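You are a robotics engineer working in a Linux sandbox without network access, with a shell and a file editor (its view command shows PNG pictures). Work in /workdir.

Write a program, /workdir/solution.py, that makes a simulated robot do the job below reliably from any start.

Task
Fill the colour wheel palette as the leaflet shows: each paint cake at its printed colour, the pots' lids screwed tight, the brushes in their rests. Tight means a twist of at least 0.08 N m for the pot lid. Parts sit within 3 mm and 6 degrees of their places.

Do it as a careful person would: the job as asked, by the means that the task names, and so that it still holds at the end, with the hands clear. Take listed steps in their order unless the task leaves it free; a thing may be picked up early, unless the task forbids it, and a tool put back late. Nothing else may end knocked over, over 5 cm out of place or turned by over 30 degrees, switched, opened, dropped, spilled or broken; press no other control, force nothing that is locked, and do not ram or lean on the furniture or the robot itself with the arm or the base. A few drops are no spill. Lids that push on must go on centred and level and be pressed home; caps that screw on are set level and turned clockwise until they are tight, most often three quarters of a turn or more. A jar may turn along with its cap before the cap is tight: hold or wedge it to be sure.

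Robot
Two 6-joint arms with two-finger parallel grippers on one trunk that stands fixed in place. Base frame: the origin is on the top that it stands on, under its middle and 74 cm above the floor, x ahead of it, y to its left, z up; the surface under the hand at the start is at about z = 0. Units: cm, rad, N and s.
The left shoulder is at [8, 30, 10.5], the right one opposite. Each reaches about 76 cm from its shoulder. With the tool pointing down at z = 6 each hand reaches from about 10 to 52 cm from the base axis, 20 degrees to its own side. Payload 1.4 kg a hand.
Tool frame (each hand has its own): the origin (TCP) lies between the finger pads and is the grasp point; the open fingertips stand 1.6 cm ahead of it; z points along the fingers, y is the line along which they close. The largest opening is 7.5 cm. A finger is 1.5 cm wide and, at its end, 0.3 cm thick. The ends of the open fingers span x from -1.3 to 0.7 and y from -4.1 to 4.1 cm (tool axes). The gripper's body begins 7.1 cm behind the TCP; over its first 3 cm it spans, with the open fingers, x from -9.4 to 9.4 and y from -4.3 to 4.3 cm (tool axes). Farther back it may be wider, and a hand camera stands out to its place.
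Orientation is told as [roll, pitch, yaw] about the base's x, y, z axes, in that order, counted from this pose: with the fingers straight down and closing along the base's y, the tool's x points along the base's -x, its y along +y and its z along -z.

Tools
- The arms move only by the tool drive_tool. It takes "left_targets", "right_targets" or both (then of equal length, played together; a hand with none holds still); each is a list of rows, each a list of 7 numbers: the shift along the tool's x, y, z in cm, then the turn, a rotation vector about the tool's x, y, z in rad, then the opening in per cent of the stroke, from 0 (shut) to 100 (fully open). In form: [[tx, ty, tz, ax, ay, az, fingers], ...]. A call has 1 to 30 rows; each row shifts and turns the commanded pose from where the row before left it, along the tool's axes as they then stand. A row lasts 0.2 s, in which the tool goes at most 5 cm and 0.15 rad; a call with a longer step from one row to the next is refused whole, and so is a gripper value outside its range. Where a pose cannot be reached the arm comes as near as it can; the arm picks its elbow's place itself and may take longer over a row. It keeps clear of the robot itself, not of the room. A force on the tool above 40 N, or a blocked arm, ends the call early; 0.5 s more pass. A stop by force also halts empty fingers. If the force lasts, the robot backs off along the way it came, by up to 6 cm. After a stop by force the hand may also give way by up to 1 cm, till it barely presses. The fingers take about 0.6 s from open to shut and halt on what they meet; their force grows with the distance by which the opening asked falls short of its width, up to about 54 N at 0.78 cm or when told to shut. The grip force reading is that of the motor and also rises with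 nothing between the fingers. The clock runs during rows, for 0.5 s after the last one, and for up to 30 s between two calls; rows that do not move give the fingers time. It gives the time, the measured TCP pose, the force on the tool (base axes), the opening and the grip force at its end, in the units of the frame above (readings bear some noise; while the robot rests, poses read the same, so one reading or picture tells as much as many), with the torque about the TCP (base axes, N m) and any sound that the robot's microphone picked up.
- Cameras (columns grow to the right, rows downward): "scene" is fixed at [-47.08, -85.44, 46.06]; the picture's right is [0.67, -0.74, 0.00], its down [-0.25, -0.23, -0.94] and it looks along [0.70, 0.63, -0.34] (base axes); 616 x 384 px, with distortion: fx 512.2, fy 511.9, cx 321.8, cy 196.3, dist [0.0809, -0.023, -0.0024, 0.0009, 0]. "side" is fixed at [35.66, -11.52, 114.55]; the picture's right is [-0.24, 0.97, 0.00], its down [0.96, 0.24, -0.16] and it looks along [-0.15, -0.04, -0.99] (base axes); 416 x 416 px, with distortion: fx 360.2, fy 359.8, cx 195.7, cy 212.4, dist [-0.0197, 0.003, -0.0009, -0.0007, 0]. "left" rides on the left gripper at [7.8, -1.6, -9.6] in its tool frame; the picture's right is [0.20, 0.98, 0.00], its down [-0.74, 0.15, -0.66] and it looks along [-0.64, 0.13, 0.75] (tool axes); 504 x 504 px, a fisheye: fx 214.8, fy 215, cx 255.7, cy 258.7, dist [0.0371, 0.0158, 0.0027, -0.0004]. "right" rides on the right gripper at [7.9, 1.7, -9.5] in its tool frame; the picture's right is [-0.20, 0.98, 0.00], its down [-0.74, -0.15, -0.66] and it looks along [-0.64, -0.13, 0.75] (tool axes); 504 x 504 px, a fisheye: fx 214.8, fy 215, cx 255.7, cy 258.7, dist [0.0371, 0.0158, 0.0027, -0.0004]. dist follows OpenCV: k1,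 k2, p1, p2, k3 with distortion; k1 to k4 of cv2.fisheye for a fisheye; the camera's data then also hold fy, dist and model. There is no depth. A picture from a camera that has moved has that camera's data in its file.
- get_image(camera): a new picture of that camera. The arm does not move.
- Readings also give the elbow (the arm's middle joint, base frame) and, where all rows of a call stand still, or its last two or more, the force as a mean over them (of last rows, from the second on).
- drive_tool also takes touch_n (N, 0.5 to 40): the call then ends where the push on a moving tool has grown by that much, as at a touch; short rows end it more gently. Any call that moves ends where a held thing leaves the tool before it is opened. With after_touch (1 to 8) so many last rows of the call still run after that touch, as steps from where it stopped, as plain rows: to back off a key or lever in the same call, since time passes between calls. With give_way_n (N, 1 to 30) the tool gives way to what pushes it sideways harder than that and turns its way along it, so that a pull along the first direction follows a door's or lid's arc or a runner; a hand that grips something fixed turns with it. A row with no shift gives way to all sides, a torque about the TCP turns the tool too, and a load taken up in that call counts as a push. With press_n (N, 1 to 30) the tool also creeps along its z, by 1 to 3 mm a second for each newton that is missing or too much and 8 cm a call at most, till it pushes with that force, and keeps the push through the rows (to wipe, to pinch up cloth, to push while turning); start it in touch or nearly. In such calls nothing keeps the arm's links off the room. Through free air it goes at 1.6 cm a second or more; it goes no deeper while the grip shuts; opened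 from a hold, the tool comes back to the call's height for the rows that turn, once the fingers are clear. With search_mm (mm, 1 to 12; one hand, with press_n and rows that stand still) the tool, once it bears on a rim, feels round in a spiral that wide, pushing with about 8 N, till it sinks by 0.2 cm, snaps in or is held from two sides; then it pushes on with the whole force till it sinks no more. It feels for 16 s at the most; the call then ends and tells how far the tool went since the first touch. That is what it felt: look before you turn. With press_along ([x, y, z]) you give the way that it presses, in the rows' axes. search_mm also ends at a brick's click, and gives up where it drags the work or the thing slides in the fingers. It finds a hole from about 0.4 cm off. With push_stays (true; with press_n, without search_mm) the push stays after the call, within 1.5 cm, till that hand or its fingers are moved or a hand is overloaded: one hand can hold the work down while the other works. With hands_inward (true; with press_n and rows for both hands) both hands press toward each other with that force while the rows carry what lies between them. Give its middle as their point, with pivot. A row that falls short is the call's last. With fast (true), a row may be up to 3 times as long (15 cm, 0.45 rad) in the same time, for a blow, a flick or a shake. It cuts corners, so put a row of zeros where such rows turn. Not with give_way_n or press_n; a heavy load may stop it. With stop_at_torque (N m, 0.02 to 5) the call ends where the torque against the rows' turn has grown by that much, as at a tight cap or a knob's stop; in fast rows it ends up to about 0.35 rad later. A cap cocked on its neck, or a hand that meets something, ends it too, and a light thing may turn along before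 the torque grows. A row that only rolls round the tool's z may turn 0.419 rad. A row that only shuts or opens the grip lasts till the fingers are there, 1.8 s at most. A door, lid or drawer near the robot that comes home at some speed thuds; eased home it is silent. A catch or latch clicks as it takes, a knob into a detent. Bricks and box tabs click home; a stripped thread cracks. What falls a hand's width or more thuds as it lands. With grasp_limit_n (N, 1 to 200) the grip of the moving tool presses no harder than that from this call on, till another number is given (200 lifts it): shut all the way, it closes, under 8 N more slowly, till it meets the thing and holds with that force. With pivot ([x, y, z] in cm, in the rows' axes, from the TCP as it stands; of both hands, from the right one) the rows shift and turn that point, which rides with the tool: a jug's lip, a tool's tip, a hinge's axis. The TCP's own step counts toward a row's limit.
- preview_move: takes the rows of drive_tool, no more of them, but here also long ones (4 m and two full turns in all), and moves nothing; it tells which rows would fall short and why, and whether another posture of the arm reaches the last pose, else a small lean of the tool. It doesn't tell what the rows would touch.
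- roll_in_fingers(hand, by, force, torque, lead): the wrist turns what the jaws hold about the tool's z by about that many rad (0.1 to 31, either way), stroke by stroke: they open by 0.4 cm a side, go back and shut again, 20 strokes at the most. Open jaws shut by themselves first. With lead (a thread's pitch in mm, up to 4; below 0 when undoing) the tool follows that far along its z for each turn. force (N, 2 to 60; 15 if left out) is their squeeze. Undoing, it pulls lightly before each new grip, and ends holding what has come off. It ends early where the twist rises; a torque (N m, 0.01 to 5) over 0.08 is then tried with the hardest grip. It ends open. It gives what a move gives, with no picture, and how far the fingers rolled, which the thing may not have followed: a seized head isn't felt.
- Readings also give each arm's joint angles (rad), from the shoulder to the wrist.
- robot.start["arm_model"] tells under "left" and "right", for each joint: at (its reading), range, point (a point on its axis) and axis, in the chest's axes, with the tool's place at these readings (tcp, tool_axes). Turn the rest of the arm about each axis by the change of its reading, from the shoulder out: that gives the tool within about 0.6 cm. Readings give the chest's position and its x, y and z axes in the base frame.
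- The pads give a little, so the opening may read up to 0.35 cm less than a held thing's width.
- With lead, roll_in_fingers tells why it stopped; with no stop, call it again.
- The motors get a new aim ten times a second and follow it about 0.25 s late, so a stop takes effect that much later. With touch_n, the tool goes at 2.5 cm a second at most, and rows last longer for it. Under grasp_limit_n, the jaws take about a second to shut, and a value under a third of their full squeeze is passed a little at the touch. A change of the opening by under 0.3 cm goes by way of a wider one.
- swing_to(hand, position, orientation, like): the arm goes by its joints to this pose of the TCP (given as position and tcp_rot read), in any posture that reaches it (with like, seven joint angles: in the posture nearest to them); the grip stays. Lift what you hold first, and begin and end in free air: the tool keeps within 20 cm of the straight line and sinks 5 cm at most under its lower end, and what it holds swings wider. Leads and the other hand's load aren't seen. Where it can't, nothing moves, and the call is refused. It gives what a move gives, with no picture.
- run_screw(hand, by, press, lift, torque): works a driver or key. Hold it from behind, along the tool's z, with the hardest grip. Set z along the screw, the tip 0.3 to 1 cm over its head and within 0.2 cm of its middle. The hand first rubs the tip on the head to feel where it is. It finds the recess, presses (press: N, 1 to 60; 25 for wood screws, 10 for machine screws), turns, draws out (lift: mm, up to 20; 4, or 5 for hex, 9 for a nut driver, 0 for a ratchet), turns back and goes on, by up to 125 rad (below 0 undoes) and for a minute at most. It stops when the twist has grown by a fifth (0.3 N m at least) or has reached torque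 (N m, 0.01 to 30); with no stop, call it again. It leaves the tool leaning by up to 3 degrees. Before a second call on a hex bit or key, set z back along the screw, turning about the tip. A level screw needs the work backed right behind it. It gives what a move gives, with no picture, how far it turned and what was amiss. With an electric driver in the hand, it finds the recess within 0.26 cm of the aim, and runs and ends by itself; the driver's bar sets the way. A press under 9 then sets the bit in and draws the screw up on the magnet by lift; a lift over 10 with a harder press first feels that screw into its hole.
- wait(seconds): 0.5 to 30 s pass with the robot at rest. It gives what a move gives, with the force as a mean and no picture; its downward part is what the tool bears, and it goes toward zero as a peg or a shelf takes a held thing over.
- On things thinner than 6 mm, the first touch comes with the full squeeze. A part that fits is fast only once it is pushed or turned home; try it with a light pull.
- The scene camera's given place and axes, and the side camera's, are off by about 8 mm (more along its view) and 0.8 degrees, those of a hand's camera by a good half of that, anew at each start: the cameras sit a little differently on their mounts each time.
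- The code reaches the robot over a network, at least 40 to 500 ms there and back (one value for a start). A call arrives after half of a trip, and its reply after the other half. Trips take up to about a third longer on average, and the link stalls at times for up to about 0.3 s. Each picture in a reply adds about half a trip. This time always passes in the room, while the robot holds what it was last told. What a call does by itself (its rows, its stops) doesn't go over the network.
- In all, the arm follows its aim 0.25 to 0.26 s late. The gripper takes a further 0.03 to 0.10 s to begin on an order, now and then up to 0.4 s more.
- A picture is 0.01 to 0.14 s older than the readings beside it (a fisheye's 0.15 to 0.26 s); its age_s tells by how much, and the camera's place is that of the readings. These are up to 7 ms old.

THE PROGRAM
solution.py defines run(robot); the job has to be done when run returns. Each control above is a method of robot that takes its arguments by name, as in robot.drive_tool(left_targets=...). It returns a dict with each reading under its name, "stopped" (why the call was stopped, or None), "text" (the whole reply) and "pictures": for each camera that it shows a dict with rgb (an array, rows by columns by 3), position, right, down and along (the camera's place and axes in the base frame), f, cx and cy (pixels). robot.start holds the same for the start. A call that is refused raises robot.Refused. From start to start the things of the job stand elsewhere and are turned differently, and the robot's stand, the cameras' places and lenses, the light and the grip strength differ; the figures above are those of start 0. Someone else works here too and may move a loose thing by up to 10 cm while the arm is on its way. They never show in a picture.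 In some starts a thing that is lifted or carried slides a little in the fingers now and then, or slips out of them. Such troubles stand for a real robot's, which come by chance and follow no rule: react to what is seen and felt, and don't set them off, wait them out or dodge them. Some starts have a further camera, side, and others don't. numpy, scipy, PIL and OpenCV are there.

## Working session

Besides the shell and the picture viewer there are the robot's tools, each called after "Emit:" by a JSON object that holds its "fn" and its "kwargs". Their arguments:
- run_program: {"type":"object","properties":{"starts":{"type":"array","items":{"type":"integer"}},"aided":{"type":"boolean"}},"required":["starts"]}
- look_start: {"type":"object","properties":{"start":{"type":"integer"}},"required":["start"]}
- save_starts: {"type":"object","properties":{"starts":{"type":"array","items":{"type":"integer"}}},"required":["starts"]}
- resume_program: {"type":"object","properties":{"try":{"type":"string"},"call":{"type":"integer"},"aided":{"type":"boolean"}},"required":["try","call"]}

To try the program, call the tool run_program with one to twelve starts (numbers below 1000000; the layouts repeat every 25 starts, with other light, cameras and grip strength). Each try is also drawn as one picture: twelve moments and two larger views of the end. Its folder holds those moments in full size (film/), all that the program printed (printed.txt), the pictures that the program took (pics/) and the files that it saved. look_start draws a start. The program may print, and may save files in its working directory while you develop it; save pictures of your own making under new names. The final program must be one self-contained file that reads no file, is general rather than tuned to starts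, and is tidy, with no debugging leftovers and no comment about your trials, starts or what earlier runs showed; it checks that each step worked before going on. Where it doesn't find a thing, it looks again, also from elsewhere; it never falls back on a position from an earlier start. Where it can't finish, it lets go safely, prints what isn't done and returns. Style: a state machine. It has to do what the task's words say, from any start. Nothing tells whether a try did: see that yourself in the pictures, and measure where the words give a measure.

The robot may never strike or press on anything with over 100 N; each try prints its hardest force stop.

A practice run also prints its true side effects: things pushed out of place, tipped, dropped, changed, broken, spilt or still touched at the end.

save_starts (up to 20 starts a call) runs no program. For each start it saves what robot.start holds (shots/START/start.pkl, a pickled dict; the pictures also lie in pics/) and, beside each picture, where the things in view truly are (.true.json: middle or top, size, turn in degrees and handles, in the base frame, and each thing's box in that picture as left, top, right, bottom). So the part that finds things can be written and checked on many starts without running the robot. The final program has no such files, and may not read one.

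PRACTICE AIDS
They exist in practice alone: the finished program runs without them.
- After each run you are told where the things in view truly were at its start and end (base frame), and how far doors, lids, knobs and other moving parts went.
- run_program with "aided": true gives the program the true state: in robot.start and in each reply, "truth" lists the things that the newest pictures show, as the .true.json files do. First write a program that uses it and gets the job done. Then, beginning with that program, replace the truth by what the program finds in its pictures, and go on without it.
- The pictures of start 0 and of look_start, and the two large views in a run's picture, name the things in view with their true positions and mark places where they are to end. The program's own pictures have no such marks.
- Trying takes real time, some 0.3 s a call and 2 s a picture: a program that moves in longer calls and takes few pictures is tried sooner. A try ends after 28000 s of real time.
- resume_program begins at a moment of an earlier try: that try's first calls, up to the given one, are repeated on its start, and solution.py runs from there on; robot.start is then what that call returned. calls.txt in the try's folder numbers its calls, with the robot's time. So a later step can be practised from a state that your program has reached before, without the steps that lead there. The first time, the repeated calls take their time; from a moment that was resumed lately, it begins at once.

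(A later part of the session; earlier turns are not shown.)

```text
truly, at the end (base frame, cm): colour wheel palette middle [31.7, -24.6, 1.3], turned -91.0 degrees; yellow paint cake middle [45.0, 0.6, 0.9], turned -94.0 degrees; orange paint cake middle [26.5, -1.5, 0.9], turned 53.0 degrees; red paint cake middle [23.7, -49.1, 0.9], turned -155.0 degrees; pink paint cake middle [29.0, 12.1, 0.9], turned -93.0 degrees; purple paint cake middle [22.6, 13.8, 0.9], turned 141.0 degrees; blue paint cake middle [23.0, 5.6, 0.9], turned -81.0 degrees; teal paint cake middle [7.9, -54.1, 0.9], turned -172.0 degrees; green paint cake middle [15.5, -55.4, 0.9], turned -33.0 degrees; white paint cake middle [36.5, -1.6, 0.9], turned 150.0 degrees; black paint cake middle [49.2, 7.3, 0.9], turned -175.0 degrees; brown paint cake middle [37.6, 9.4, 0.9], turned -61.0 degrees; grey paint cake middle [4.8, -13.8, 0.9], turned -58.0 degrees; mixing dish middle [35.6, 17.5, 1.0], turned 4.0 degrees; water pot middle [31.1, -46.0, 2.5], turned -70.0 degrees; water pot middle [27.3, -56.4, 2.5], turned 146.0 degrees
looking round: the left camera does not make out the palette
looking round: the left camera does not make out the palette
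looking round: the left camera does not make out the palette
looking round: the left camera does not make out the palette
looking round: the left camera does not make out the palette
looking round: the left camera does not make out the palette
looking round: the left camera does not make out the palette
looking round: the left camera does not make out the palette
looking round: the left camera does not make out the palette
looking round: the left camera does not make out the palette
looking round: the left camera does not make out the palette
looking round: the left camera does not make out the palette
looking round: the left camera does not make out the palette
looking round: the left camera does not make out the palette
looking round: the left camera does not make out the palette
not done: pink, red, orange, yellow, green, teal, blue, purple, grey, brown, black, white, dish, sponge, brush, brush, pot, pot, lid, lid
real 1775 cpu 257 calls 718 pics 231

start 107: the program ran to its end; ended at 1519 s after 968 calls; force stops 0; side effects: none; picture: runs/016_start107/film.png
truly, at the start (base frame, cm): colour wheel palette middle [34.0, -18.0, 1.3], turned -90.0 degrees; yellow paint cake middle [39.9, 9.5, 0.9], turned 146.0 degrees; orange paint cake middle [31.1, 3.6, 0.9], turned -58.0 degrees; red paint cake middle [18.5, -42.0, 0.9], turned -99.0 degrees; pink paint cake middle [27.9, 22.1, 0.9], turned -93.0 degrees; purple paint cake middle [5.7, 11.7, 0.9], turned -169.0 degrees; blue paint cake middle [9.1, 4.9, 0.9], turned -67.0 degrees; teal paint cake middle [7.7, -47.4, 0.9], turned 37.0 degrees; green paint cake middle [22.4, -48.6, 0.9], turned 0.0 degrees; white paint cake middle [40.0, 3.2, 0.9], turned -104.0 degrees; black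 paint cake middle [43.1, 21.6, 0.9], turned -71.0 degrees; brown paint cake middle [18.4, 7.0, 0.9], turned -96.0 degrees; grey paint cake middle [28.6, 10.6, 0.9], turned 144.0 degrees; mixing dish middle [52.2, 11.1, 1.0], turned 47.0 degrees; water pot middle [29.3, -43.2, 2.5], turned 6.0 degrees; water pot middle [36.1, -50.2, 2.5], turned -95.0 degrees
truly, at the end (base frame, cm): colour wheel palette middle [34.0, -18.0, 1.3], turned -90.0 degrees; yellow paint cake middle [43.4, -13.0, 2.1], turned 123.0 degrees; orange paint cake middle [41.3, -18.0, 2.1], turned -99.0 degrees; red paint cake middle [36.3, -20.2, 2.1], turned 9.0 degrees; pink paint cake middle [31.1, -18.0, 2.1], turned -141.0 degrees; purple paint cake middle [29.0, -13.0, 2.1], turned 106.0 degrees; blue paint cake middle [31.1, -7.9, 2.1], turned -132.0 degrees; teal paint cake middle [36.2, -5.8, 2.1], turned 178.0 degrees; green paint cake middle [41.3, -7.8, 2.1], turned 30.0 degrees; white paint cake middle [45.0, -4.1, 2.1], turned 98.0 degrees; black paint cake middle [45.0, -21.8, 2.1], turned -105.0 degrees; brown paint cake middle [27.4, -21.8, 2.1], turned -149.0 degrees; grey paint cake middle [27.5, -4.2, 2.1], turned 84.0 degrees; mixing dish middle [36.3, -12.9, 2.2], turned -26.0 degrees; water pot middle [44.0, -29.8, 3.7], turned 179.0 degrees; water pot middle [36.2, -29.8, 3.7], turned -91.0 degrees
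yellow: it does not sit in its place
yellow: it does not sit in its place
teal: it does not sit in its place
blue: it does not sit in its place
blue: it does not sit in its place
blue: it does not sit in its place
blue: it does not sit in its place
blue: it does not sit in its place
grey: the palette is not to be made out
grey: the palette is not to be made out
grey: the palette is not to be made out
grey: the palette is not to be made out
white: it does not sit in its place
white: the fingers did not get hold of it
white: the right arm fell short: stopped in row 1 (right hand): the held thing left the tool; the commanded pose is now the measured one
white: the fingers did not get hold of it
white: the fingers did not get hold of it
white: the palette is not to be made out
white: the palette is not to be made out
white: the palette is not to be made out
white: the palette is not to be made out
white: it does not sit in its place
white: it did not go into its place
the palette is filled
real 2763 cpu 218 calls 968 pics 210

start 108: the program ran to its end; ended at 1608 s after 1091 calls; force stops 0; side effects: none; picture: runs/016_start108/film.png
truly, at the start (base frame, cm): colour wheel palette middle [35.2, -23.6, 1.3], turned -90.0 degrees; yellow paint cake middle [46.3, 2.0, 0.9], turned -67.0 degrees; orange paint cake middle [24.2, -2.2, 0.9], turned -103.0 degrees; red paint cake middle [15.7, -45.3, 0.9], turned 65.0 degrees; pink paint cake middle [35.8, 7.1, 0.9], turned -64.0 degrees; purple paint cake middle [12.3, 8.3, 0.9], turned 60.0 degrees; blue paint cake middle [26.2, 14.7, 0.9], turned 12.0 degrees; teal paint cake middle [18.6, -51.4, 0.9], turned 2.0 degrees; green paint cake middle [11.3, -68.8, 0.9], turned 109.0 degrees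; white paint cake middle [38.1, -0.1, 0.9], turned -67.0 degrees; black paint cake middle [30.9, 21.8, 0.9], turned 147.0 degrees; brown paint cake middle [18.5, 6.8, 0.9], turned -83.0 degrees; grey paint cake middle [4.8, -9.9, 0.9], turned -121.0 degrees; mixing dish middle [44.8, 10.0, 1.0], turned 127.0 degrees; water pot middle [28.0, -50.2, 2.5], turned -114.0 degrees; water pot middle [28.3, -59.6, 2.5], turned 98.0 degrees
truly, at the end (base frame, cm): colour wheel palette middle [35.2, -23.7, 1.3], turned -90.0 degrees; yellow paint cake middle [44.6, -18.7, 2.1], turned -103.0 degrees; orange paint cake middle [42.6, -23.8, 2.1], turned -134.0 degrees; red paint cake middle [37.5, -25.9, 2.1], turned 167.0 degrees; pink paint cake middle [32.4, -23.7, 2.1], turned -92.0 degrees; purple paint cake middle [30.2, -18.6, 2.1], turned 27.0 degrees; blue paint cake middle [32.4, -13.6, 2.1], turned -35.0 degrees; teal paint cake middle [37.5, -11.4, 2.1], turned 103.0 degrees; green paint cake middle [42.5, -13.6, 2.1], turned -169.0 degrees; white paint cake middle [46.3, -10.0, 2.1], turned -27.0 degrees; black paint cake middle [46.2, -27.5, 2.1], turned 85.0 degrees; brown paint cake middle [28.6, -27.5, 2.1], turned -141.0 degrees; grey paint cake middle [28.7, -9.9, 2.1], turned -160.0 degrees; mixing dish middle [37.5, -18.7, 2.2], turned 127.0 degrees; water pot middle [45.2, -35.5, 3.7], turned -2.0 degrees; water pot middle [37.5, -35.5, 3.7], turned 180.0 degrees
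red: it does not sit in its place
orange: it does not sit in its place
green: it does not sit in its place
teal: it does not sit in its place
teal: it does not sit in its place
blue: it does not sit in its place
purple: it does not sit in its place
purple: it does not sit in its place
grey: it does not sit in its place
grey: the fingers did not get hold of it
grey: the fingers did not get hold of it
grey: the fingers did not get hold of it
grey: the fingers did not get hold of it
grey: the fingers did not get hold of it
grey: the fingers did not get hold of it
grey: the fingers did not get hold of it
brown: it does not sit in its place
white: it does not sit in its place
white: it does not sit in its place
white: it did not go into its place
white: it does not sit in its place
white: the fingers did not get hold of it
white: the palette is not to be made out
white: it did not go into its place
white: the palette is not to be made out
white: the palette is not to be made out
white: it does not sit in its place
white: it does not sit in its place
white: the fingers did not get hold of it
dish: the palette is not to be made out
dish: the palette is not to be made out
dish: the palette is not to be made out
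dish: the palette is not to be made out
the palette is filled
real 2953 cpu 232 calls 1091 pics 241

start 111: the program ran to its end; ended at 2077 s after 1158 calls; force stops 0; side effects: none; picture: runs/016_start111/film.png
truly, at the start (base frame, cm): colour wheel palette middle [37.3, -9.8, 1.3], turned -45.0 degrees; yellow paint cake middle [20.1, 7.9, 0.9], turned -33.0 degrees; orange paint cake middle [18.6, 1.3, 0.9], turned 125.0 degrees; red paint cake middle [28.2, -28.3, 0.9], turned -64.0 degrees; pink paint cake middle [12.4, 20.7, 0.9], turned -19.0 degrees; purple paint cake middle [-0.2, 11.5, 0.9], turned 13.0 degrees; blue paint cake middle [9.5, -10.2, 0.9], turned -37.0 degrees; teal paint cake middle [55.0, -38.6, 0.9], turned -144.0 degrees; green paint cake middle [36.1, -53.1, 0.9], turned -102.0 degrees; white paint cake middle [26.1, 16.6, 0.9], turned -131.0 degrees; black paint cake middle [28.7, 30.7, 0.9], turned -133.0 degrees; brown paint cake middle [13.7, 11.9, 0.9], turned 176.0 degrees; grey paint cake middle [13.8, -15.0, 0.9], turned -39.0 degrees; mixing dish middle [-1.6, -14.5, 1.0], turned 124.0 degrees; water pot middle [49.0, -31.9, 2.5], turned -57.0 degrees; water pot middle [61.6, -34.8, 2.5], turned -23.0 degrees
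truly, at the end (base frame, cm): colour wheel palette middle [37.3, -9.8, 1.3], turned -45.0 degrees; yellow paint cake middle [40.5, 0.3, 2.1], turned -95.0 degrees; orange paint cake middle [42.5, -4.8, 2.1], turned 95.0 degrees; red paint cake middle [40.4, -9.8, 2.1], turned -26.0 degrees; pink paint cake middle [35.3, -11.8, 2.1], turned 50.0 degrees; purple paint cake middle [30.2, -9.8, 2.1], turned 31.0 degrees; blue paint cake middle [28.1, -4.7, 2.1], turned 75.0 degrees; teal paint cake middle [30.3, 0.4, 2.1], turned -82.0 degrees; green paint cake middle [35.5, 2.5, 2.1], turned -12.0 degrees; white paint cake middle [35.5, 7.7, 2.1], turned -90.0 degrees; black paint cake middle [47.8, -4.7, 2.1], turned -147.0 degrees; brown paint cake middle [35.3, -17.1, 2.1], turned 139.0 degrees; grey paint cake middle [22.9, -4.7, 2.1], turned -2.0 degrees; mixing dish middle [35.3, -4.7, 2.2], turned 68.0 degrees; water pot middle [52.7, -11.2, 3.7], turned -45.0 degrees; water pot middle [47.2, -16.7, 3.7], turned 45.0 degrees
looking round: no clear way for the arm
green: it does not sit in its place
teal: it did not go into its place
teal: it did not go into its place
teal: it did not go into its place
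teal: it does not sit in its place
teal: it does not sit in its place
blue: it does not sit in its place
blue: the fingers did not get hold of it
blue: the palette is not to be made out
blue: the palette is not to be made out
blue: it does not sit in its place
blue: the palette is not to be made out
blue: the palette is not to be made out
purple: it does not sit in its place
black: it did not go into its place
black: it did not go into its place
black: it did not go into its place
black: it did not go into its place
white: it is no longer where it was seen
white: it does not sit in its place
white: the fingers did not get hold of it
white: the palette is not to be made out
white: it does not sit in its place
white: it slipped out of the fingers
sponge: the palette is not to be made out
sponge: the palette is not to be made out
sponge: the palette is not to be made out
sponge: the palette is not to be made out
brush: no hand can take it to its place
brush: no hand can take it to its place
brush: no hand can take it to its place
pot: it does not sit in its place
pot: it did not go into its place
pot: it did not go into its place
pot: it did not go into its place
pot: it did not go into its place
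pot: it did not go into its place
lid: the palette is not to be made out
lid: no hand can take it to its place
lid: no hand can take it to its place
lid: no hand can take it to its place
not done: white, brush, lid, lid
real 3393 cpu 275 calls 1158 pics 254

start 119: the program ran to its end; ended at 1551 s after 932 calls; force stops 0; side effects: none; picture: runs/016_start119/film.png
truly, at the start (base frame, cm): colour wheel palette middle [35.2, -17.6, 1.3], turned -94.0 degrees; yellow paint cake middle [45.3, 3.9, 0.9], turned -81.0 degrees; orange paint cake middle [39.9, 10.5, 0.9], turned -72.0 degrees; red paint cake middle [20.7, -49.4, 0.9], turned 94.0 degrees; pink paint cake middle [27.4, 17.4, 0.9], turned -78.0 degrees; purple paint cake middle [8.2, 7.0, 0.9], turned 9.0 degrees; blue paint cake middle [22.9, 8.0, 0.9], turned -86.0 degrees; teal paint cake middle [15.4, -40.6, 0.9], turned 179.0 degrees; green paint cake middle [33.3, -65.5, 0.9], turned -122.0 degrees; white paint cake middle [32.3, 5.6, 0.9], turned 93.0 degrees; black paint cake middle [41.9, 19.1, 0.9], turned 42.0 degrees; brown paint cake middle [14.7, -0.1, 0.9], turned -87.0 degrees; grey paint cake middle [16.1, 11.4, 0.9], turned -151.0 degrees; mixing dish middle [21.1, 27.4, 1.0], turned 43.0 degrees; water pot middle [25.1, -40.4, 2.5], turned -99.0 degrees; water pot middle [27.6, -51.6, 2.5], turned -103.0 degrees
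truly, at the end (base frame, cm): colour wheel palette middle [35.2, -17.6, 1.3], turned -94.0 degrees; yellow paint cake middle [45.0, -13.4, 2.1], turned -126.0 degrees; orange paint cake middle [42.5, -18.3, 2.1], turned -75.0 degrees; red paint cake middle [37.2, -20.0, 2.1], turned 158.0 degrees; pink paint cake middle [32.4, -17.5, 2.1], turned -103.0 degrees; purple paint cake middle [30.6, -12.3, 2.1], turned -46.0 degrees; blue paint cake middle [33.0, -7.4, 2.1], turned -109.0 degrees; teal paint cake middle [38.3, -5.7, 2.1], turned 164.0 degrees; green paint cake middle [43.2, -8.1, 2.1], turned -62.0 degrees; white paint cake middle [47.2, -4.6, 2.1], turned 59.0 degrees; black paint cake middle [45.9, -22.3, 2.1], turned 1.0 degrees; brown paint cake middle [28.3, -21.0, 2.1], turned -148.0 degrees; grey paint cake middle [29.6, -3.4, 2.1], turned 145.0 degrees; mixing dish middle [37.7, -12.8, 2.2], turned -140.0 degrees; water pot middle [36.6, -29.6, 3.7], turned -94.0 degrees; water pot middle [44.3, -30.1, 3.7], turned -5.0 degrees
looking round: no clear way for the arm
pink: it does not sit in its place
green: it does not sit in its place
blue: it does not sit in its place
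white: it does not sit in its place
white: the fingers did not get hold of it
white: it is no longer where it was seen
white: it did not go into its place
white: the palette is not to be made out
white: the palette is not to be made out
white: the palette is not to be made out
white: the palette is not to be made out
white: the palette is not to be made out
dish: the palette is not to be made out
dish: the palette is not to be made out
dish: the palette is not to be made out
dish: the palette is not to be made out
sponge: the palette is not to be made out
sponge: the palette is not to be made out
sponge: the palette is not to be made out
sponge: the palette is not to be made out
sponge: it did not go into its place
the palette is filled
real 2778 cpu 222 calls 932 pics 202

start 120: the program ran to its end; ended at 2625 s after 1907 calls; force stops 0; side effects: none; picture: runs/016_start120/film.png
truly, at the start (base frame, cm): colour wheel palette middle [31.3, -14.5, 1.3], turned 87.0 degrees; yellow paint cake middle [35.4, 17.8, 0.9], turned -34.0 degrees; orange paint cake middle [16.6, 8.6, 0.9], turned -111.0 degrees; red paint cake middle [18.4, -37.0, 0.9], turned 13.0 degrees; pink paint cake middle [34.3, 26.4, 0.9], turned -91.0 degrees; purple paint cake middle [24.2, 30.2, 0.9], turned -97.0 degrees; blue paint cake middle [13.1, 16.4, 0.9], turned -99.0 degrees; teal paint cake middle [19.3, -45.2, 0.9], turned -140.0 degrees; green paint cake middle [10.5, -47.1, 0.9], turned -47.0 degrees; white paint cake middle [30.3, 10.4, 0.9], turned 46.0 degrees; black paint cake middle [22.7, 23.1, 0.9], turned 120.0 degrees; brown paint cake middle [29.2, 17.6, 0.9], turned -83.0 degrees; grey paint cake middle [22.6, 14.6, 0.9], turned -99.0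 degrees; mixing dish middle [44.3, 27.1, 1.0], turned 15.0 degrees; water pot middle [26.8, -36.8, 2.5], turned -74.0 degrees; water pot middle [29.3, -53.0, 2.5], turned 127.0 degrees
truly, at the end (base frame, cm): colour wheel palette middle [31.3, -14.6, 1.3], turned 87.0 degrees; yellow paint cake middle [21.6, -19.1, 2.1], turned -107.0 degrees; orange paint cake middle [24.0, -14.1, 2.1], turned -157.0 degrees; red paint cake middle [29.1, -12.2, 2.1], turned -170.0 degrees; pink paint cake middle [34.2, -14.5, 2.1], turned 121.0 degrees; purple paint cake middle [36.1, -19.7, 2.1], turned 101.0 degrees; blue paint cake middle [13.1, 16.4, 0.9], turned -99.0 degrees; teal paint cake middle [18.5, -42.3, 0.9], turned -48.0 degrees; green paint cake middle [10.0, -45.0, 0.9], turned -23.0 degrees; white paint cake middle [19.8, -27.9, 2.1], turned 133.0 degrees; black paint cake middle [20.5, -10.2, 2.1], turned -16.0 degrees; brown paint cake middle [38.0, -11.0, 2.1], turned -119.0 degrees; grey paint cake middle [37.2, -28.6, 2.1], turned -113.0 degrees; mixing dish middle [28.8, -19.5, 2.2], turned -50.0 degrees; water pot middle [29.6, -2.7, 3.7], turned -4.0 degrees; water pot middle [21.8, -2.3, 3.7], turned 176.0 degrees
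een: it did not go into its place
green: it did not go into its place
green: it did not go into its place
green: it did not go into its place
green: it did not go into its place
green: it did not go into its place
teal: it does not sit in its place
teal: it did not go into its place
teal: it did not go into its place
teal: it did not go into its place
teal: it does not sit in its place
teal: it did not go into its place
teal: it did not go into its place
teal: it did not go into its place
teal: it did not go into its place
teal: it does not sit in its place
teal: it did not go into its place
teal: it did not go into its place
teal: it did not go into its place
teal: it did not go into its place
blue: the right arm fell short: out of reach
blue: the right arm fell short: out of reach
blue: the right arm fell short: out of reach
blue: the right arm fell short: out of reach
blue: the right arm fell short: out of reach
blue: the right arm fell short: out of reach
blue: the right arm fell short: out of reach
blue: the right arm fell short: out of reach
blue: the right arm fell short: out of reach
blue: the right arm fell short: out of reach
blue: the right arm fell short: out of reach
blue: the right arm fell short: out of reach
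blue: the right arm fell short: out of reach
blue: the right arm fell short: out of reach
purple: it does not sit in its place
black: it does not sit in its place
black: the left arm fell short: stopped in row 2 (left hand): the held thing left the tool; the commanded pose is now the measured one
black: the left arm fell short: stopped in row 2 (left hand): the held thing left the tool; the commanded pose is now the measured one
black: the fingers did not get hold of it
black: the fingers did not get hold of it
black: it does not sit in its place
black: the fingers did not get hold of it
black: it does not sit in its place
black: the left arm fell short: stopped in row 1 (left hand): the held thing left the tool; the commanded pose is now the measured one
white: it does not come to rest over its place
white: it did not go into its place
white: it did not go into its place
white: it did not go into its place
white: it did not go into its place
white: it did not go into its place
sponge: the fingers did not get hold of it
sponge: the fingers did not get hold of it
sponge: it did not go into its place
sponge: it did not go into its place
sponge: it did not go into its place
not done: green, teal, blue
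real 4337 cpu 293 calls 1907 pics 373
```

```bash
cd /workdir && cat src/a_head.py src/b_shapes.py src/c_models.py
```

```text
"""Fill the colour wheel palette as its leaflet shows."""
import itertools
import math
import re

import cv2
import numpy as np
from scipy.optimize import least_squares, linear_sum_assignment
from scipy.sparse.csgraph import dijkstra
from scipy.spatial.transform import Rotation

# ------------------------------------------------------------------ geometry (cm, rad)

UP = np.array([0.0, 0.0, 1.0])
TOOL_DOWN = np.diag([-1.0, 1.0, -1.0])


def turn(vector):
    return Rotation.from_rotvec(vector).as_matrix()


def turn_of(matrix):
    return Rotation.from_matrix(matrix).as_rotvec()


def about(axis, angle):
    """Rotation matrices about a coordinate axis, for any array of angles."""
    angle = np.asarray(angle, float)
    i, j = (axis + 1) % 3, (axis + 2) % 3
    m = np.zeros(angle.shape + (3, 3))
    m[..., axis, axis] = 1.0
    m[..., i, i] = m[..., j, j] = np.cos(angle)
    m[..., j, i] = np.sin(angle)
    m[..., i, j] = -m[..., j, i]
    return m


def pose(position=(0.0, 0.0, 0.0), rotation=None):
    position = np.asarray(position, float)
    rotation = np.eye(3) if rotation is None else rotation
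    m = np.zeros(np.broadcast_shapes(position.shape[:-1], rotation.shape[:-2]) + (4, 4))
    m[..., :3, :3], m[..., :3, 3], m[..., 3, 3] = rotation, position, 1.0
    return m


def flat(x, y, z=0.0, yaw=0.0):
    return pose((x, y, z), about(2, yaw))


def inv(m):
    return np.linalg.inv(m)


def carry(m, points):
    """Points of a pose's frame, in the frame that the pose is given in."""
    moved = np.asarray(points, float) @ np.swapaxes(m[..., :3, :3], -1, -2)
    return moved + (m[:3, 3] if m.ndim == 2 else m[..., None, :3, 3])


def shifted(m, shift):
    m = m.copy()
    m[..., :3, 3] += shift
    return m


def nudged(m, step):
    """A pose moved by a shift and a turn along its own axes."""
    return m @ pose(step[:3], turn(step[3:]))


def between(a, b):
    """The step that takes pose a to pose b."""
    m = inv(a) @ b
    return np.r_[m[:3, 3], turn_of(m[:3, :3])]


def yaw_of(m):
    return math.atan2(m[1, 0] - m[0, 1], m[0, 0] + m[1, 1])


def level(m, height):
    """A pose set upright at a height, with its x pointing the same way as seen from above."""
    return flat(*m[:2, 3], height, math.atan2(m[1, 0], m[0, 0]))


def tilt_of(m):
    return math.acos(np.clip(m[2, 2], -1.0, 1.0))


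def wrapped(angle, period=2 * math.pi):
    return (angle + period / 2) % period - period / 2


def norm(v):
    return np.linalg.norm(v, axis=-1)


def unit(v):
    return v / (norm(v)[..., None] + 1e-12)


class Solids:
    """Prisms on rounded rectangles: (pose, half length, half width, corner radius, low, high)."""

    def __init__(self, items=()):
        self.items = list(items)
        sizes = np.array([item[1:] for item in self.items], float).reshape(-1, 5)
        frames = np.array([item[0] @ flat(0, 0, (item[4] + item[5]) / 2) for item in self.items])
        self.frames = frames.reshape(-1, 4, 4)
        self.half = np.c_[sizes[:, :2], (sizes[:, 4] - sizes[:, 3]) / 2]
        self.corner = sizes[:, 2]

    def gap_to(self, k, points):
        """Signed distance of points from the k-th solid."""
        local = np.abs((points - self.frames[k, :3, 3]) @ self.frames[k, :3, :3]) - self.half[k]
        x, y, z = local[..., 0] + self.corner[k], local[..., 1] + self.corner[k], local[..., 2]
        side = (np.hypot(np.maximum(x, 0), np.maximum(y, 0))
                + np.minimum(np.maximum(x, y), 0) - self.corner[k])
        return np.hypot(np.maximum(side, 0), np.maximum(z, 0)) + np.minimum(np.maximum(side, z), 0)

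    def gap(self, points, limit=8.0):
        """Distance of points from the nearest solid, told up to the limit."""
        listed = points.reshape(-1, 3)
        x, y, z = listed.T.copy()
        gaps = np.full(len(listed), limit)
        for k, frame in enumerate(self.frames):
            middle, reach = frame[:3, 3], np.abs(frame[:3, :3]) @ self.half[k] + limit
            near = np.flatnonzero((abs(x - middle[0]) < reach[0]) & (abs(y - middle[1]) < reach[1])
                                  & (abs(z - middle[2]) < reach[2]))
            if len(near):
                gaps[near] = np.minimum(gaps[near], self.gap_to(k, listed[near]))
        return gaps.reshape(points.shape[:-1])

    def hide(self, eye, points, margin=0.12):
        """Which points lie behind a solid, seen from the eye."""
        hidden = np.zeros(len(points), bool)
        far = norm(points - eye)
        rays = unit(points - eye)
        for k, frame in enumerate(self.frames):
            reach = norm(self.half[k]) + margin
            nearest = rays @ (frame[:3, 3] - eye)
            miss = norm(eye + rays * nearest[:, None] - frame[:3, 3])
            some = np.flatnonzero((miss < reach) & (nearest - reach < far) & ~hidden)
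            if len(some):
                steps = nearest[some, None] + np.linspace(-reach, reach, int(reach * 5) + 3)
                steps = np.minimum(steps, far[some, None] - 0.25)
                hidden[some] = self.gap_to(k, eye + rays[some, None] * steps[..., None]).min(1) < margin
        return hidden


def outline(a, b, corner, spacing=0.35):
    """Points round a rounded rectangle, with their outward normals."""
    points, normals = [], []
    arc = max(1, round(corner * math.pi / 2 / spacing))
    for quarter in range(4):
        ahead, aside = (a, b) if quarter % 2 == 0 else (b, a)
        spin = about(2, quarter * math.pi / 2)
        count = round(2 * (aside - corner) / spacing)
        for t in (np.arange(count) + 0.5) / max(count, 1):
            points.append(spin @ (ahead, (2 * t - 1) * (aside - corner), 0))
            normals.append(spin[:, 0])
        for angle in (np.arange(arc) + 0.5) / arc * math.pi / 2:
            normal = np.array([math.cos(angle), math.sin(angle), 0])
            points.append(spin @ ((ahead - corner, aside - corner, 0) + corner * normal))
            normals.append(spin @ normal)
    return np.array(points), np.array(normals)


class Shape:
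    """The edges that a thing shows, and the room that it takes.

    An edge is a row of: point, direction, the side on which the thing lies, and the normal of a
    face that has to look at the eye for the edge to show (or zero).
    """

    def __init__(self, bright=False):
        self.bright = bright
        self.lines = np.zeros((0, 4, 3))
        self.walls, self.solids = [], []

    def add(self, points, along, inward, facing=(0, 0, 0)):
        rows = np.stack(np.broadcast_arrays(points, along, inward, facing), -2)
        self.lines = np.concatenate([self.lines, rows.reshape(-1, 4, 3)])
        return self

    def top(self, a, b, corner, z, at=(0, 0), side=1, spacing=0.35):
        points, normals = outline(a, b, corner, spacing)
        return self.add(points + (*at, z), np.cross(UP, normals), -side * normals)

    def foot(self, a, b, corner, z, spacing=0.35):
        points, normals = outline(a, b, corner, spacing)
        return self.add(points + (0, 0, z), np.cross(UP, normals), UP, normals)

    def underside(self, a, b, corner):
        points, normals = outline(a, b, corner, 0.25)
        return self.add(points, np.cross(UP, normals), -normals, -UP)

    def rim(self, a, b, corner, wall, z, at=(0, 0), spacing=0.5):
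        self.top(a, b, corner, z, at, -1, spacing)
        return self.top(a + wall, b + wall, corner + wall, z, at, 1, spacing)

    def wall(self, a, b, corner, low, high):
        self.walls.append((*outline(a, b, corner, 0.05), np.arange(low + 0.2, high - 0.1, 0.25)))
        return self

    def solid(self, a, b, corner, low, high, frame=None):
        self.solids.append((np.eye(4) if frame is None else frame, a, b, corner, low, high))
        return self

    def solids_at(self, place):
        return [(place @ item[0],) + item[1:] for item in self.solids]

    def edges(self, eye):
        """The edges that show from the eye, which is given in the thing's frame."""
        facing = self.lines[:, 3]
        rows = [self.lines[((unit(eye - self.lines[:, 0]) * facing).sum(1) > 0.1) | ~facing.any(1), :3]]
        for points, normals, heights in self.walls:
            seen = ((eye - points) * normals).sum(1) > 0
            for k in np.flatnonzero(seen != np.roll(seen, 1)):
                inward = unit(np.cross(UP, eye - points[k]))
                inward *= -np.sign(inward @ points[k])
                rows.append([(points[k] + z * UP, UP, inward) for z in heights])
        rows = np.concatenate(rows)
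        if not self.bright and (len(self.solids) > 1 or eye[2] < self.solids[0][5]):
            rows = rows[~Solids(self.solids).hide(eye, rows[:, 0], -0.1)]
        return rows


class Spindle(Shape):
    """A thin round thing along x, given by (x, radius) pairs, with marks across it."""

    def __init__(self, profile, marks):
        super().__init__()
        self.profile, self.marks = np.array(profile), marks

    def radius(self, x):
        return np.interp(x, *self.profile.T)

    def edges(self, eye):
        axis, rows = np.array([1.0, 0, 0]), []
        toward = unit(eye * (0, 1, 1))
        across = np.cross(axis, toward)
        for x in np.arange(self.profile[0, 0] + 0.3, self.profile[-1, 0] - 0.3, 0.35):
            slope = (self.radius(x + 0.1) - self.radius(x - 0.1)) / 0.2
            rows += [(x * axis + s * self.radius(x) * across, axis + s * slope * across, -s * across)
                     for s in (1, -1)]
        for x, side in self.marks:
            for angle in np.linspace(-0.7, 0.7, 7):
                c, s = math.cos(angle), math.sin(angle)
                rows.append((x * axis + self.radius(x) * (c * toward + s * across),
                             c * across - s * toward, side * axis))
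        return np.array(rows)


# ------------------------------------------------------------------ the hand and the kit

FINGER_FRONT, FINGER_END = 0.65, 1.6
FINGER_THICK = ((-5.5, -3.6, -2.4, -1.4, 1.3, 1.6), (2.5, 1.68, 1.16, 0.72, 0.26, 0.22))
FINGER_BACK = ((-5.0, -2.4, -0.8, 0.6, 1.3, 1.6), (-9.0, -4.15, -2.5, -1.44, -0.7, -0.55))
FULL_OPENING = 7.5


def finger_shape(opening):
    """The outline of the open fingers; they are darker than what lies behind them."""
    shape = Shape(bright=True)
    for side in (1, -1):
        outer = [(FINGER_FRONT, opening / 2 + np.interp(z, *FINGER_THICK), z) for z in (1.3, -1.4, -2.4, -3.6)]
        inner = [(x, opening / 2 + y, z) for x, y, z in
                 ((-0.62, 0.0, 1.3), (-1.44, 0.02, 0.6), (-2.5, 0.04, -0.8), (-4.15, 0.19, -2.4))]
        for line, outward in ((outer, side), (inner, -side)):
            line = np.array(line) * (1, side, 1)
            for a, b in zip(line, line[1:]):
                count = round(norm(b - a) / 0.25)
                shape.add(a + np.outer((np.arange(count) + 0.5) / count, b - a), unit(b - a), (0, outward, 0))
        shape.add([(0.5, side * (opening / 2 + 0.15), FINGER_END)] * 2, (0, 1, 0), (0.5, 0, 0.7))
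    return shape


BOARD_HALF, BOARD_TOP = (16.5, 14.2), 1.2
WHEEL = np.array([-5.0, 2.2])
WHEEL_COLOURS = ("red", "orange", "yellow", "green", "teal", "blue", "purple", "pink")
WELLS = {name: WHEEL + 7.2 * np.array([math.cos(k * math.pi / 4), math.sin(k * math.pi / 4)])
         for k, name in enumerate(WHEEL_COLOURS)}
WELLS.update(black=WHEEL + (8.8, 8.8), white=WHEEL + (-8.8, 8.8),
             grey=WHEEL + (-8.8, -8.8), brown=WHEEL + (8.8, -8.8))
POT_SOCKETS = ((11.8, 10.0), (11.8, 2.2))
SPONGE_SOCKET = (11.8, -5.2)
BRUSH_RESTS = ((-3.5, -10.05), (-3.5, -12.55))


def palette_shape():
    shape = Shape(bright=True)
    points, normals = outline(BOARD_HALF[0] - 0.08, BOARD_HALF[1] - 0.08, 0.3, 0.8)
    shape.add(points + (0, 0, BOARD_TOP - 0.08), np.cross(UP, normals), -normals, -normals)
    shape.add(points + (0, 0, 0.08), np.cross(UP, normals), UP, normals)
    shape.top(4.68, 4.68, 4.68, BOARD_TOP, WHEEL, -1, 0.6)
    for name, well in WELLS.items():
        shape.rim(1.94, 1.94, 1.94, 0.23, BOARD_TOP + 0.7, well)
        if name in ("black", "brown"):
            shape.top(0.8, 0.8, 0.8, BOARD_TOP, well, -1)
    shape.rim(2.82, 2.82, 2.82, 0.27, BOARD_TOP + 0.7, WHEEL)
    for socket in POT_SOCKETS:
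        shape.rim(2.34, 2.34, 0.05, 0.23, BOARD_TOP + 1.4, socket)
    shape.rim(2.74, 1.85, 0.05, 0.23, BOARD_TOP + 0.8, SPONGE_SOCKET)
    shape.solid(*BOARD_HALF, 0.0, 0.0, BOARD_TOP)
    for well in WELLS.values():
        shape.solid(2.17, 2.17, 2.17, BOARD_TOP, BOARD_TOP + 0.7, flat(*well))
    shape.solid(3.1, 3.1, 3.1, BOARD_TOP, BOARD_TOP + 0.7, flat(*WHEEL))
    for socket in POT_SOCKETS:
        shape.solid(2.6, 2.6, 0.0, BOARD_TOP, BOARD_TOP + 1.4, flat(*socket))
    shape.solid(3.0, 2.1, 0.0, BOARD_TOP, BOARD_TOP + 0.8, flat(*SPONGE_SOCKET))
    for (x, y), end in itertools.product(BRUSH_RESTS, (-4.0, 4.0)):
        shape.solid(0.3, 0.95, 0.0, BOARD_TOP, BOARD_TOP + 1.2, flat(x + end, y))
    return shape


def leaflet_shape():
    """The leaning sheet: its foot runs along x, and it leans back toward y."""
    shape = Shape(bright=True)
    sheet = pose((0, 0, 0.35), about(0, math.radians(60))) @ flat(0, 14.9)
    points, normals = outline(21.15, 14.9, 0.05, 0.6)
    normals = normals @ sheet[:3, :3].T
    shape.add(carry(sheet, points), np.cross(sheet[:3, 2], normals), -normals)
    return shape.solid(21.3, 15.2, 0.0, -1.0, 0.3, sheet).solid(21.3, 9.0, 0.0, 0.0, 0.5, flat(0, 9.0))


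def block(a, b, corner, height):
    shape = Shape().top(a, b, corner, height, spacing=0.25).foot(a, b, corner, 0.0, 0.25).underside(a, b, corner)
    return shape.wall(a, b, corner, 0.0, height).solid(a, b, corner, 0.0, height)


def cake_shape():
    shape = Shape().top(1.7, 1.7, 1.7, 1.8, spacing=0.2).foot(1.72, 1.72, 1.72, 0.55, 0.25)
    return shape.underside(1.78, 1.78, 1.78).wall(1.7, 1.7, 1.7, 0.55, 1.8).solid(1.75, 1.75, 1.75, 0.0, 1.8)


def pot_shape():
    shape = block(2.2, 2.2, 0.5, 3.6).top(1.73, 1.73, 1.73, 4.97, spacing=0.25)
    shape.top(1.38, 1.38, 1.38, 4.97, side=-1, spacing=0.25)
    return shape.wall(1.75, 1.75, 1.75, 3.6, 5.0).solid(1.75, 1.75, 1.75, 3.6, 5.0)


def brush_shape():
    """A brush about its middle, with the bristles toward x."""
    profile = ((-9.0, 0.2), (-7.0, 0.42), (-5.0, 0.5), (5.2, 0.5), (7.4, 0.36), (8.0, 0.4), (9.0, 0.02))
    shape = Spindle(profile, ((5.2, -1), (7.4, 1), (-9.0, 1)))
    return shape.solid(0.5, 0.5, 0.5, -9.0, 9.0, pose(rotation=about(1, math.pi / 2)))


PALETTE, LEAFLET = palette_shape(), leaflet_shape()
BRUSH_STAND = Shape().solid(5.0, 3.2, 0.0, 0.0, 0.4)
BRUSH_STAND.solid(0.3, 2.6, 0.0, 0.0, 1.7, flat(4.0, 0)).solid(0.3, 2.6, 0.0, 0.0, 1.7, flat(-4.0, 0))
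STAND_HEIGHT, STAND_SPACING = 1.5, 3.15


class Kind:
    """A kind of part: its shape and colours, the turns that leave it as it is, and how it is held.

    tips is the height of the fingertips on it; rim is how deep it sinks into its place.
    """

    def __init__(self, shape, colours, turns, width, tips, rim, ways=(0.0,), axis=2):
        self.shape, self.colours, self.width, self.tips, self.rim, self.ways = shape, colours, width, tips, rim, ways
        self.turns = pose(rotation=about(axis, turns))
        self.round = axis == 2 and len(turns) > 4
        self.twist = 0.2 if self.round else 2.5
        frame, a, b, corner, low, high = shape.solids[0]
        ring = outline(a, b, corner, 0.9)[0]
        levels = np.linspace(low, high, max(2, round((high - low) / 1.5)))
        self.hull = carry(frame, np.concatenate([ring + z * UP for z in levels]))
        self.middle = self.hull.mean(0)
        self.height = max([0.0] + list(shape.lines[:, 0, 2]))
        self.floor = -self.hull[:, 2].min() if axis == 2 else width / 2

    def grip(self, pitch, way):
        """The tool's pose in the part's frame, with the fingers' lowest corner at its set height."""
        corner = FINGER_FRONT * abs(math.sin(pitch))
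        fingers = pose((min(0.45 * math.tan(pitch), 0.6), 0, self.tips + corner), about(1, -pitch) @ TOOL_DOWN)
        return flat(0, 0, 0, way) @ fingers @ flat(0, 0, -FINGER_END)


# Colours are told against the table's, as logs: brightness, red over green, blue over green.
PAINTS = dict(pink=(0.02, 0.73, 0.72), red=(-0.45, 1.0, 0.22), orange=(-0.21, 0.51, -0.52), yellow=(0.0, 0.01, -1.08),
              green=(-0.47, -0.89, -0.44), teal=(-0.27, -1.1, 0.29), blue=(-0.35, -0.48, 0.95),
              purple=(-0.29, 0.26, 0.99), grey=(-0.04, -0.15, 0.27), brown=(-0.57, 0.21, 0.01),
              black=(-0.83, -0.14, 0.28), white=(0.56, -0.16, 0.26))
ALL_ROUND = np.radians(np.arange(0, 360, 10))
CAKE = Kind(cake_shape(), PAINTS, ALL_ROUND, 3.4, 0.85, 0.7)
DISH = Kind(block(2.7, 2.7, 2.7, 2.0).top(2.38, 2.38, 2.38, 2.0, side=-1, spacing=0.25),
            dict(dish=(0.25, -0.13, 0.2)), ALL_ROUND, 5.4, 0.9, 0.7)
SPONGE = Kind(block(2.55, 1.7, 0.2, 2.15), dict(sponge=(0.06, 0.01, -0.42)), (0.0, math.pi), 3.4, 1.0, 0.8,
              (0.0, math.pi / 2))
BRUSH = Kind(brush_shape(), dict(brush=(-0.4, -0.52, 0.1)), np.radians(np.arange(-45, 46, 5)), 1.0, -0.7, 0.7,
             (0.0, math.pi), axis=0)
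POT = Kind(pot_shape(), dict(pot=(0.13, -0.31, 0.34)), np.radians((0, 90, 180, 270)), 4.4, 1.9, 1.4)
LID = Kind(block(2.07, 2.07, 2.07, 1.5), dict(lid=(-0.59, -0.56, 0.71)), ALL_ROUND, 4.15, 0.35, 1.0)


class Part:
    """A part of the kit, with its place in the palette's frame."""

    def __init__(self, name, kind, at, height=BOARD_TOP, under=None):
        self.name, self.kind, self.seat, self.under = name, kind, flat(*at, height), under
        self.seated, self.setbacks, self.misses = False, 0, 0


def kit():
    """The parts, in the order of the leaflet's steps."""
    pots = [Part("pot", POT, at) for at in POT_SOCKETS]
    return ([Part(name, CAKE, WELLS[name]) for name in PAINTS]
            + [Part("dish", DISH, WHEEL), Part("sponge", SPONGE, SPONGE_SOCKET)]
            + [Part("brush", BRUSH, at, 2.27) for at in BRUSH_RESTS] + pots
            + [Part("lid", LID, at, BOARD_TOP + POT.height - LID.rim, pot) for at, pot in zip(POT_SOCKETS, pots)])
```

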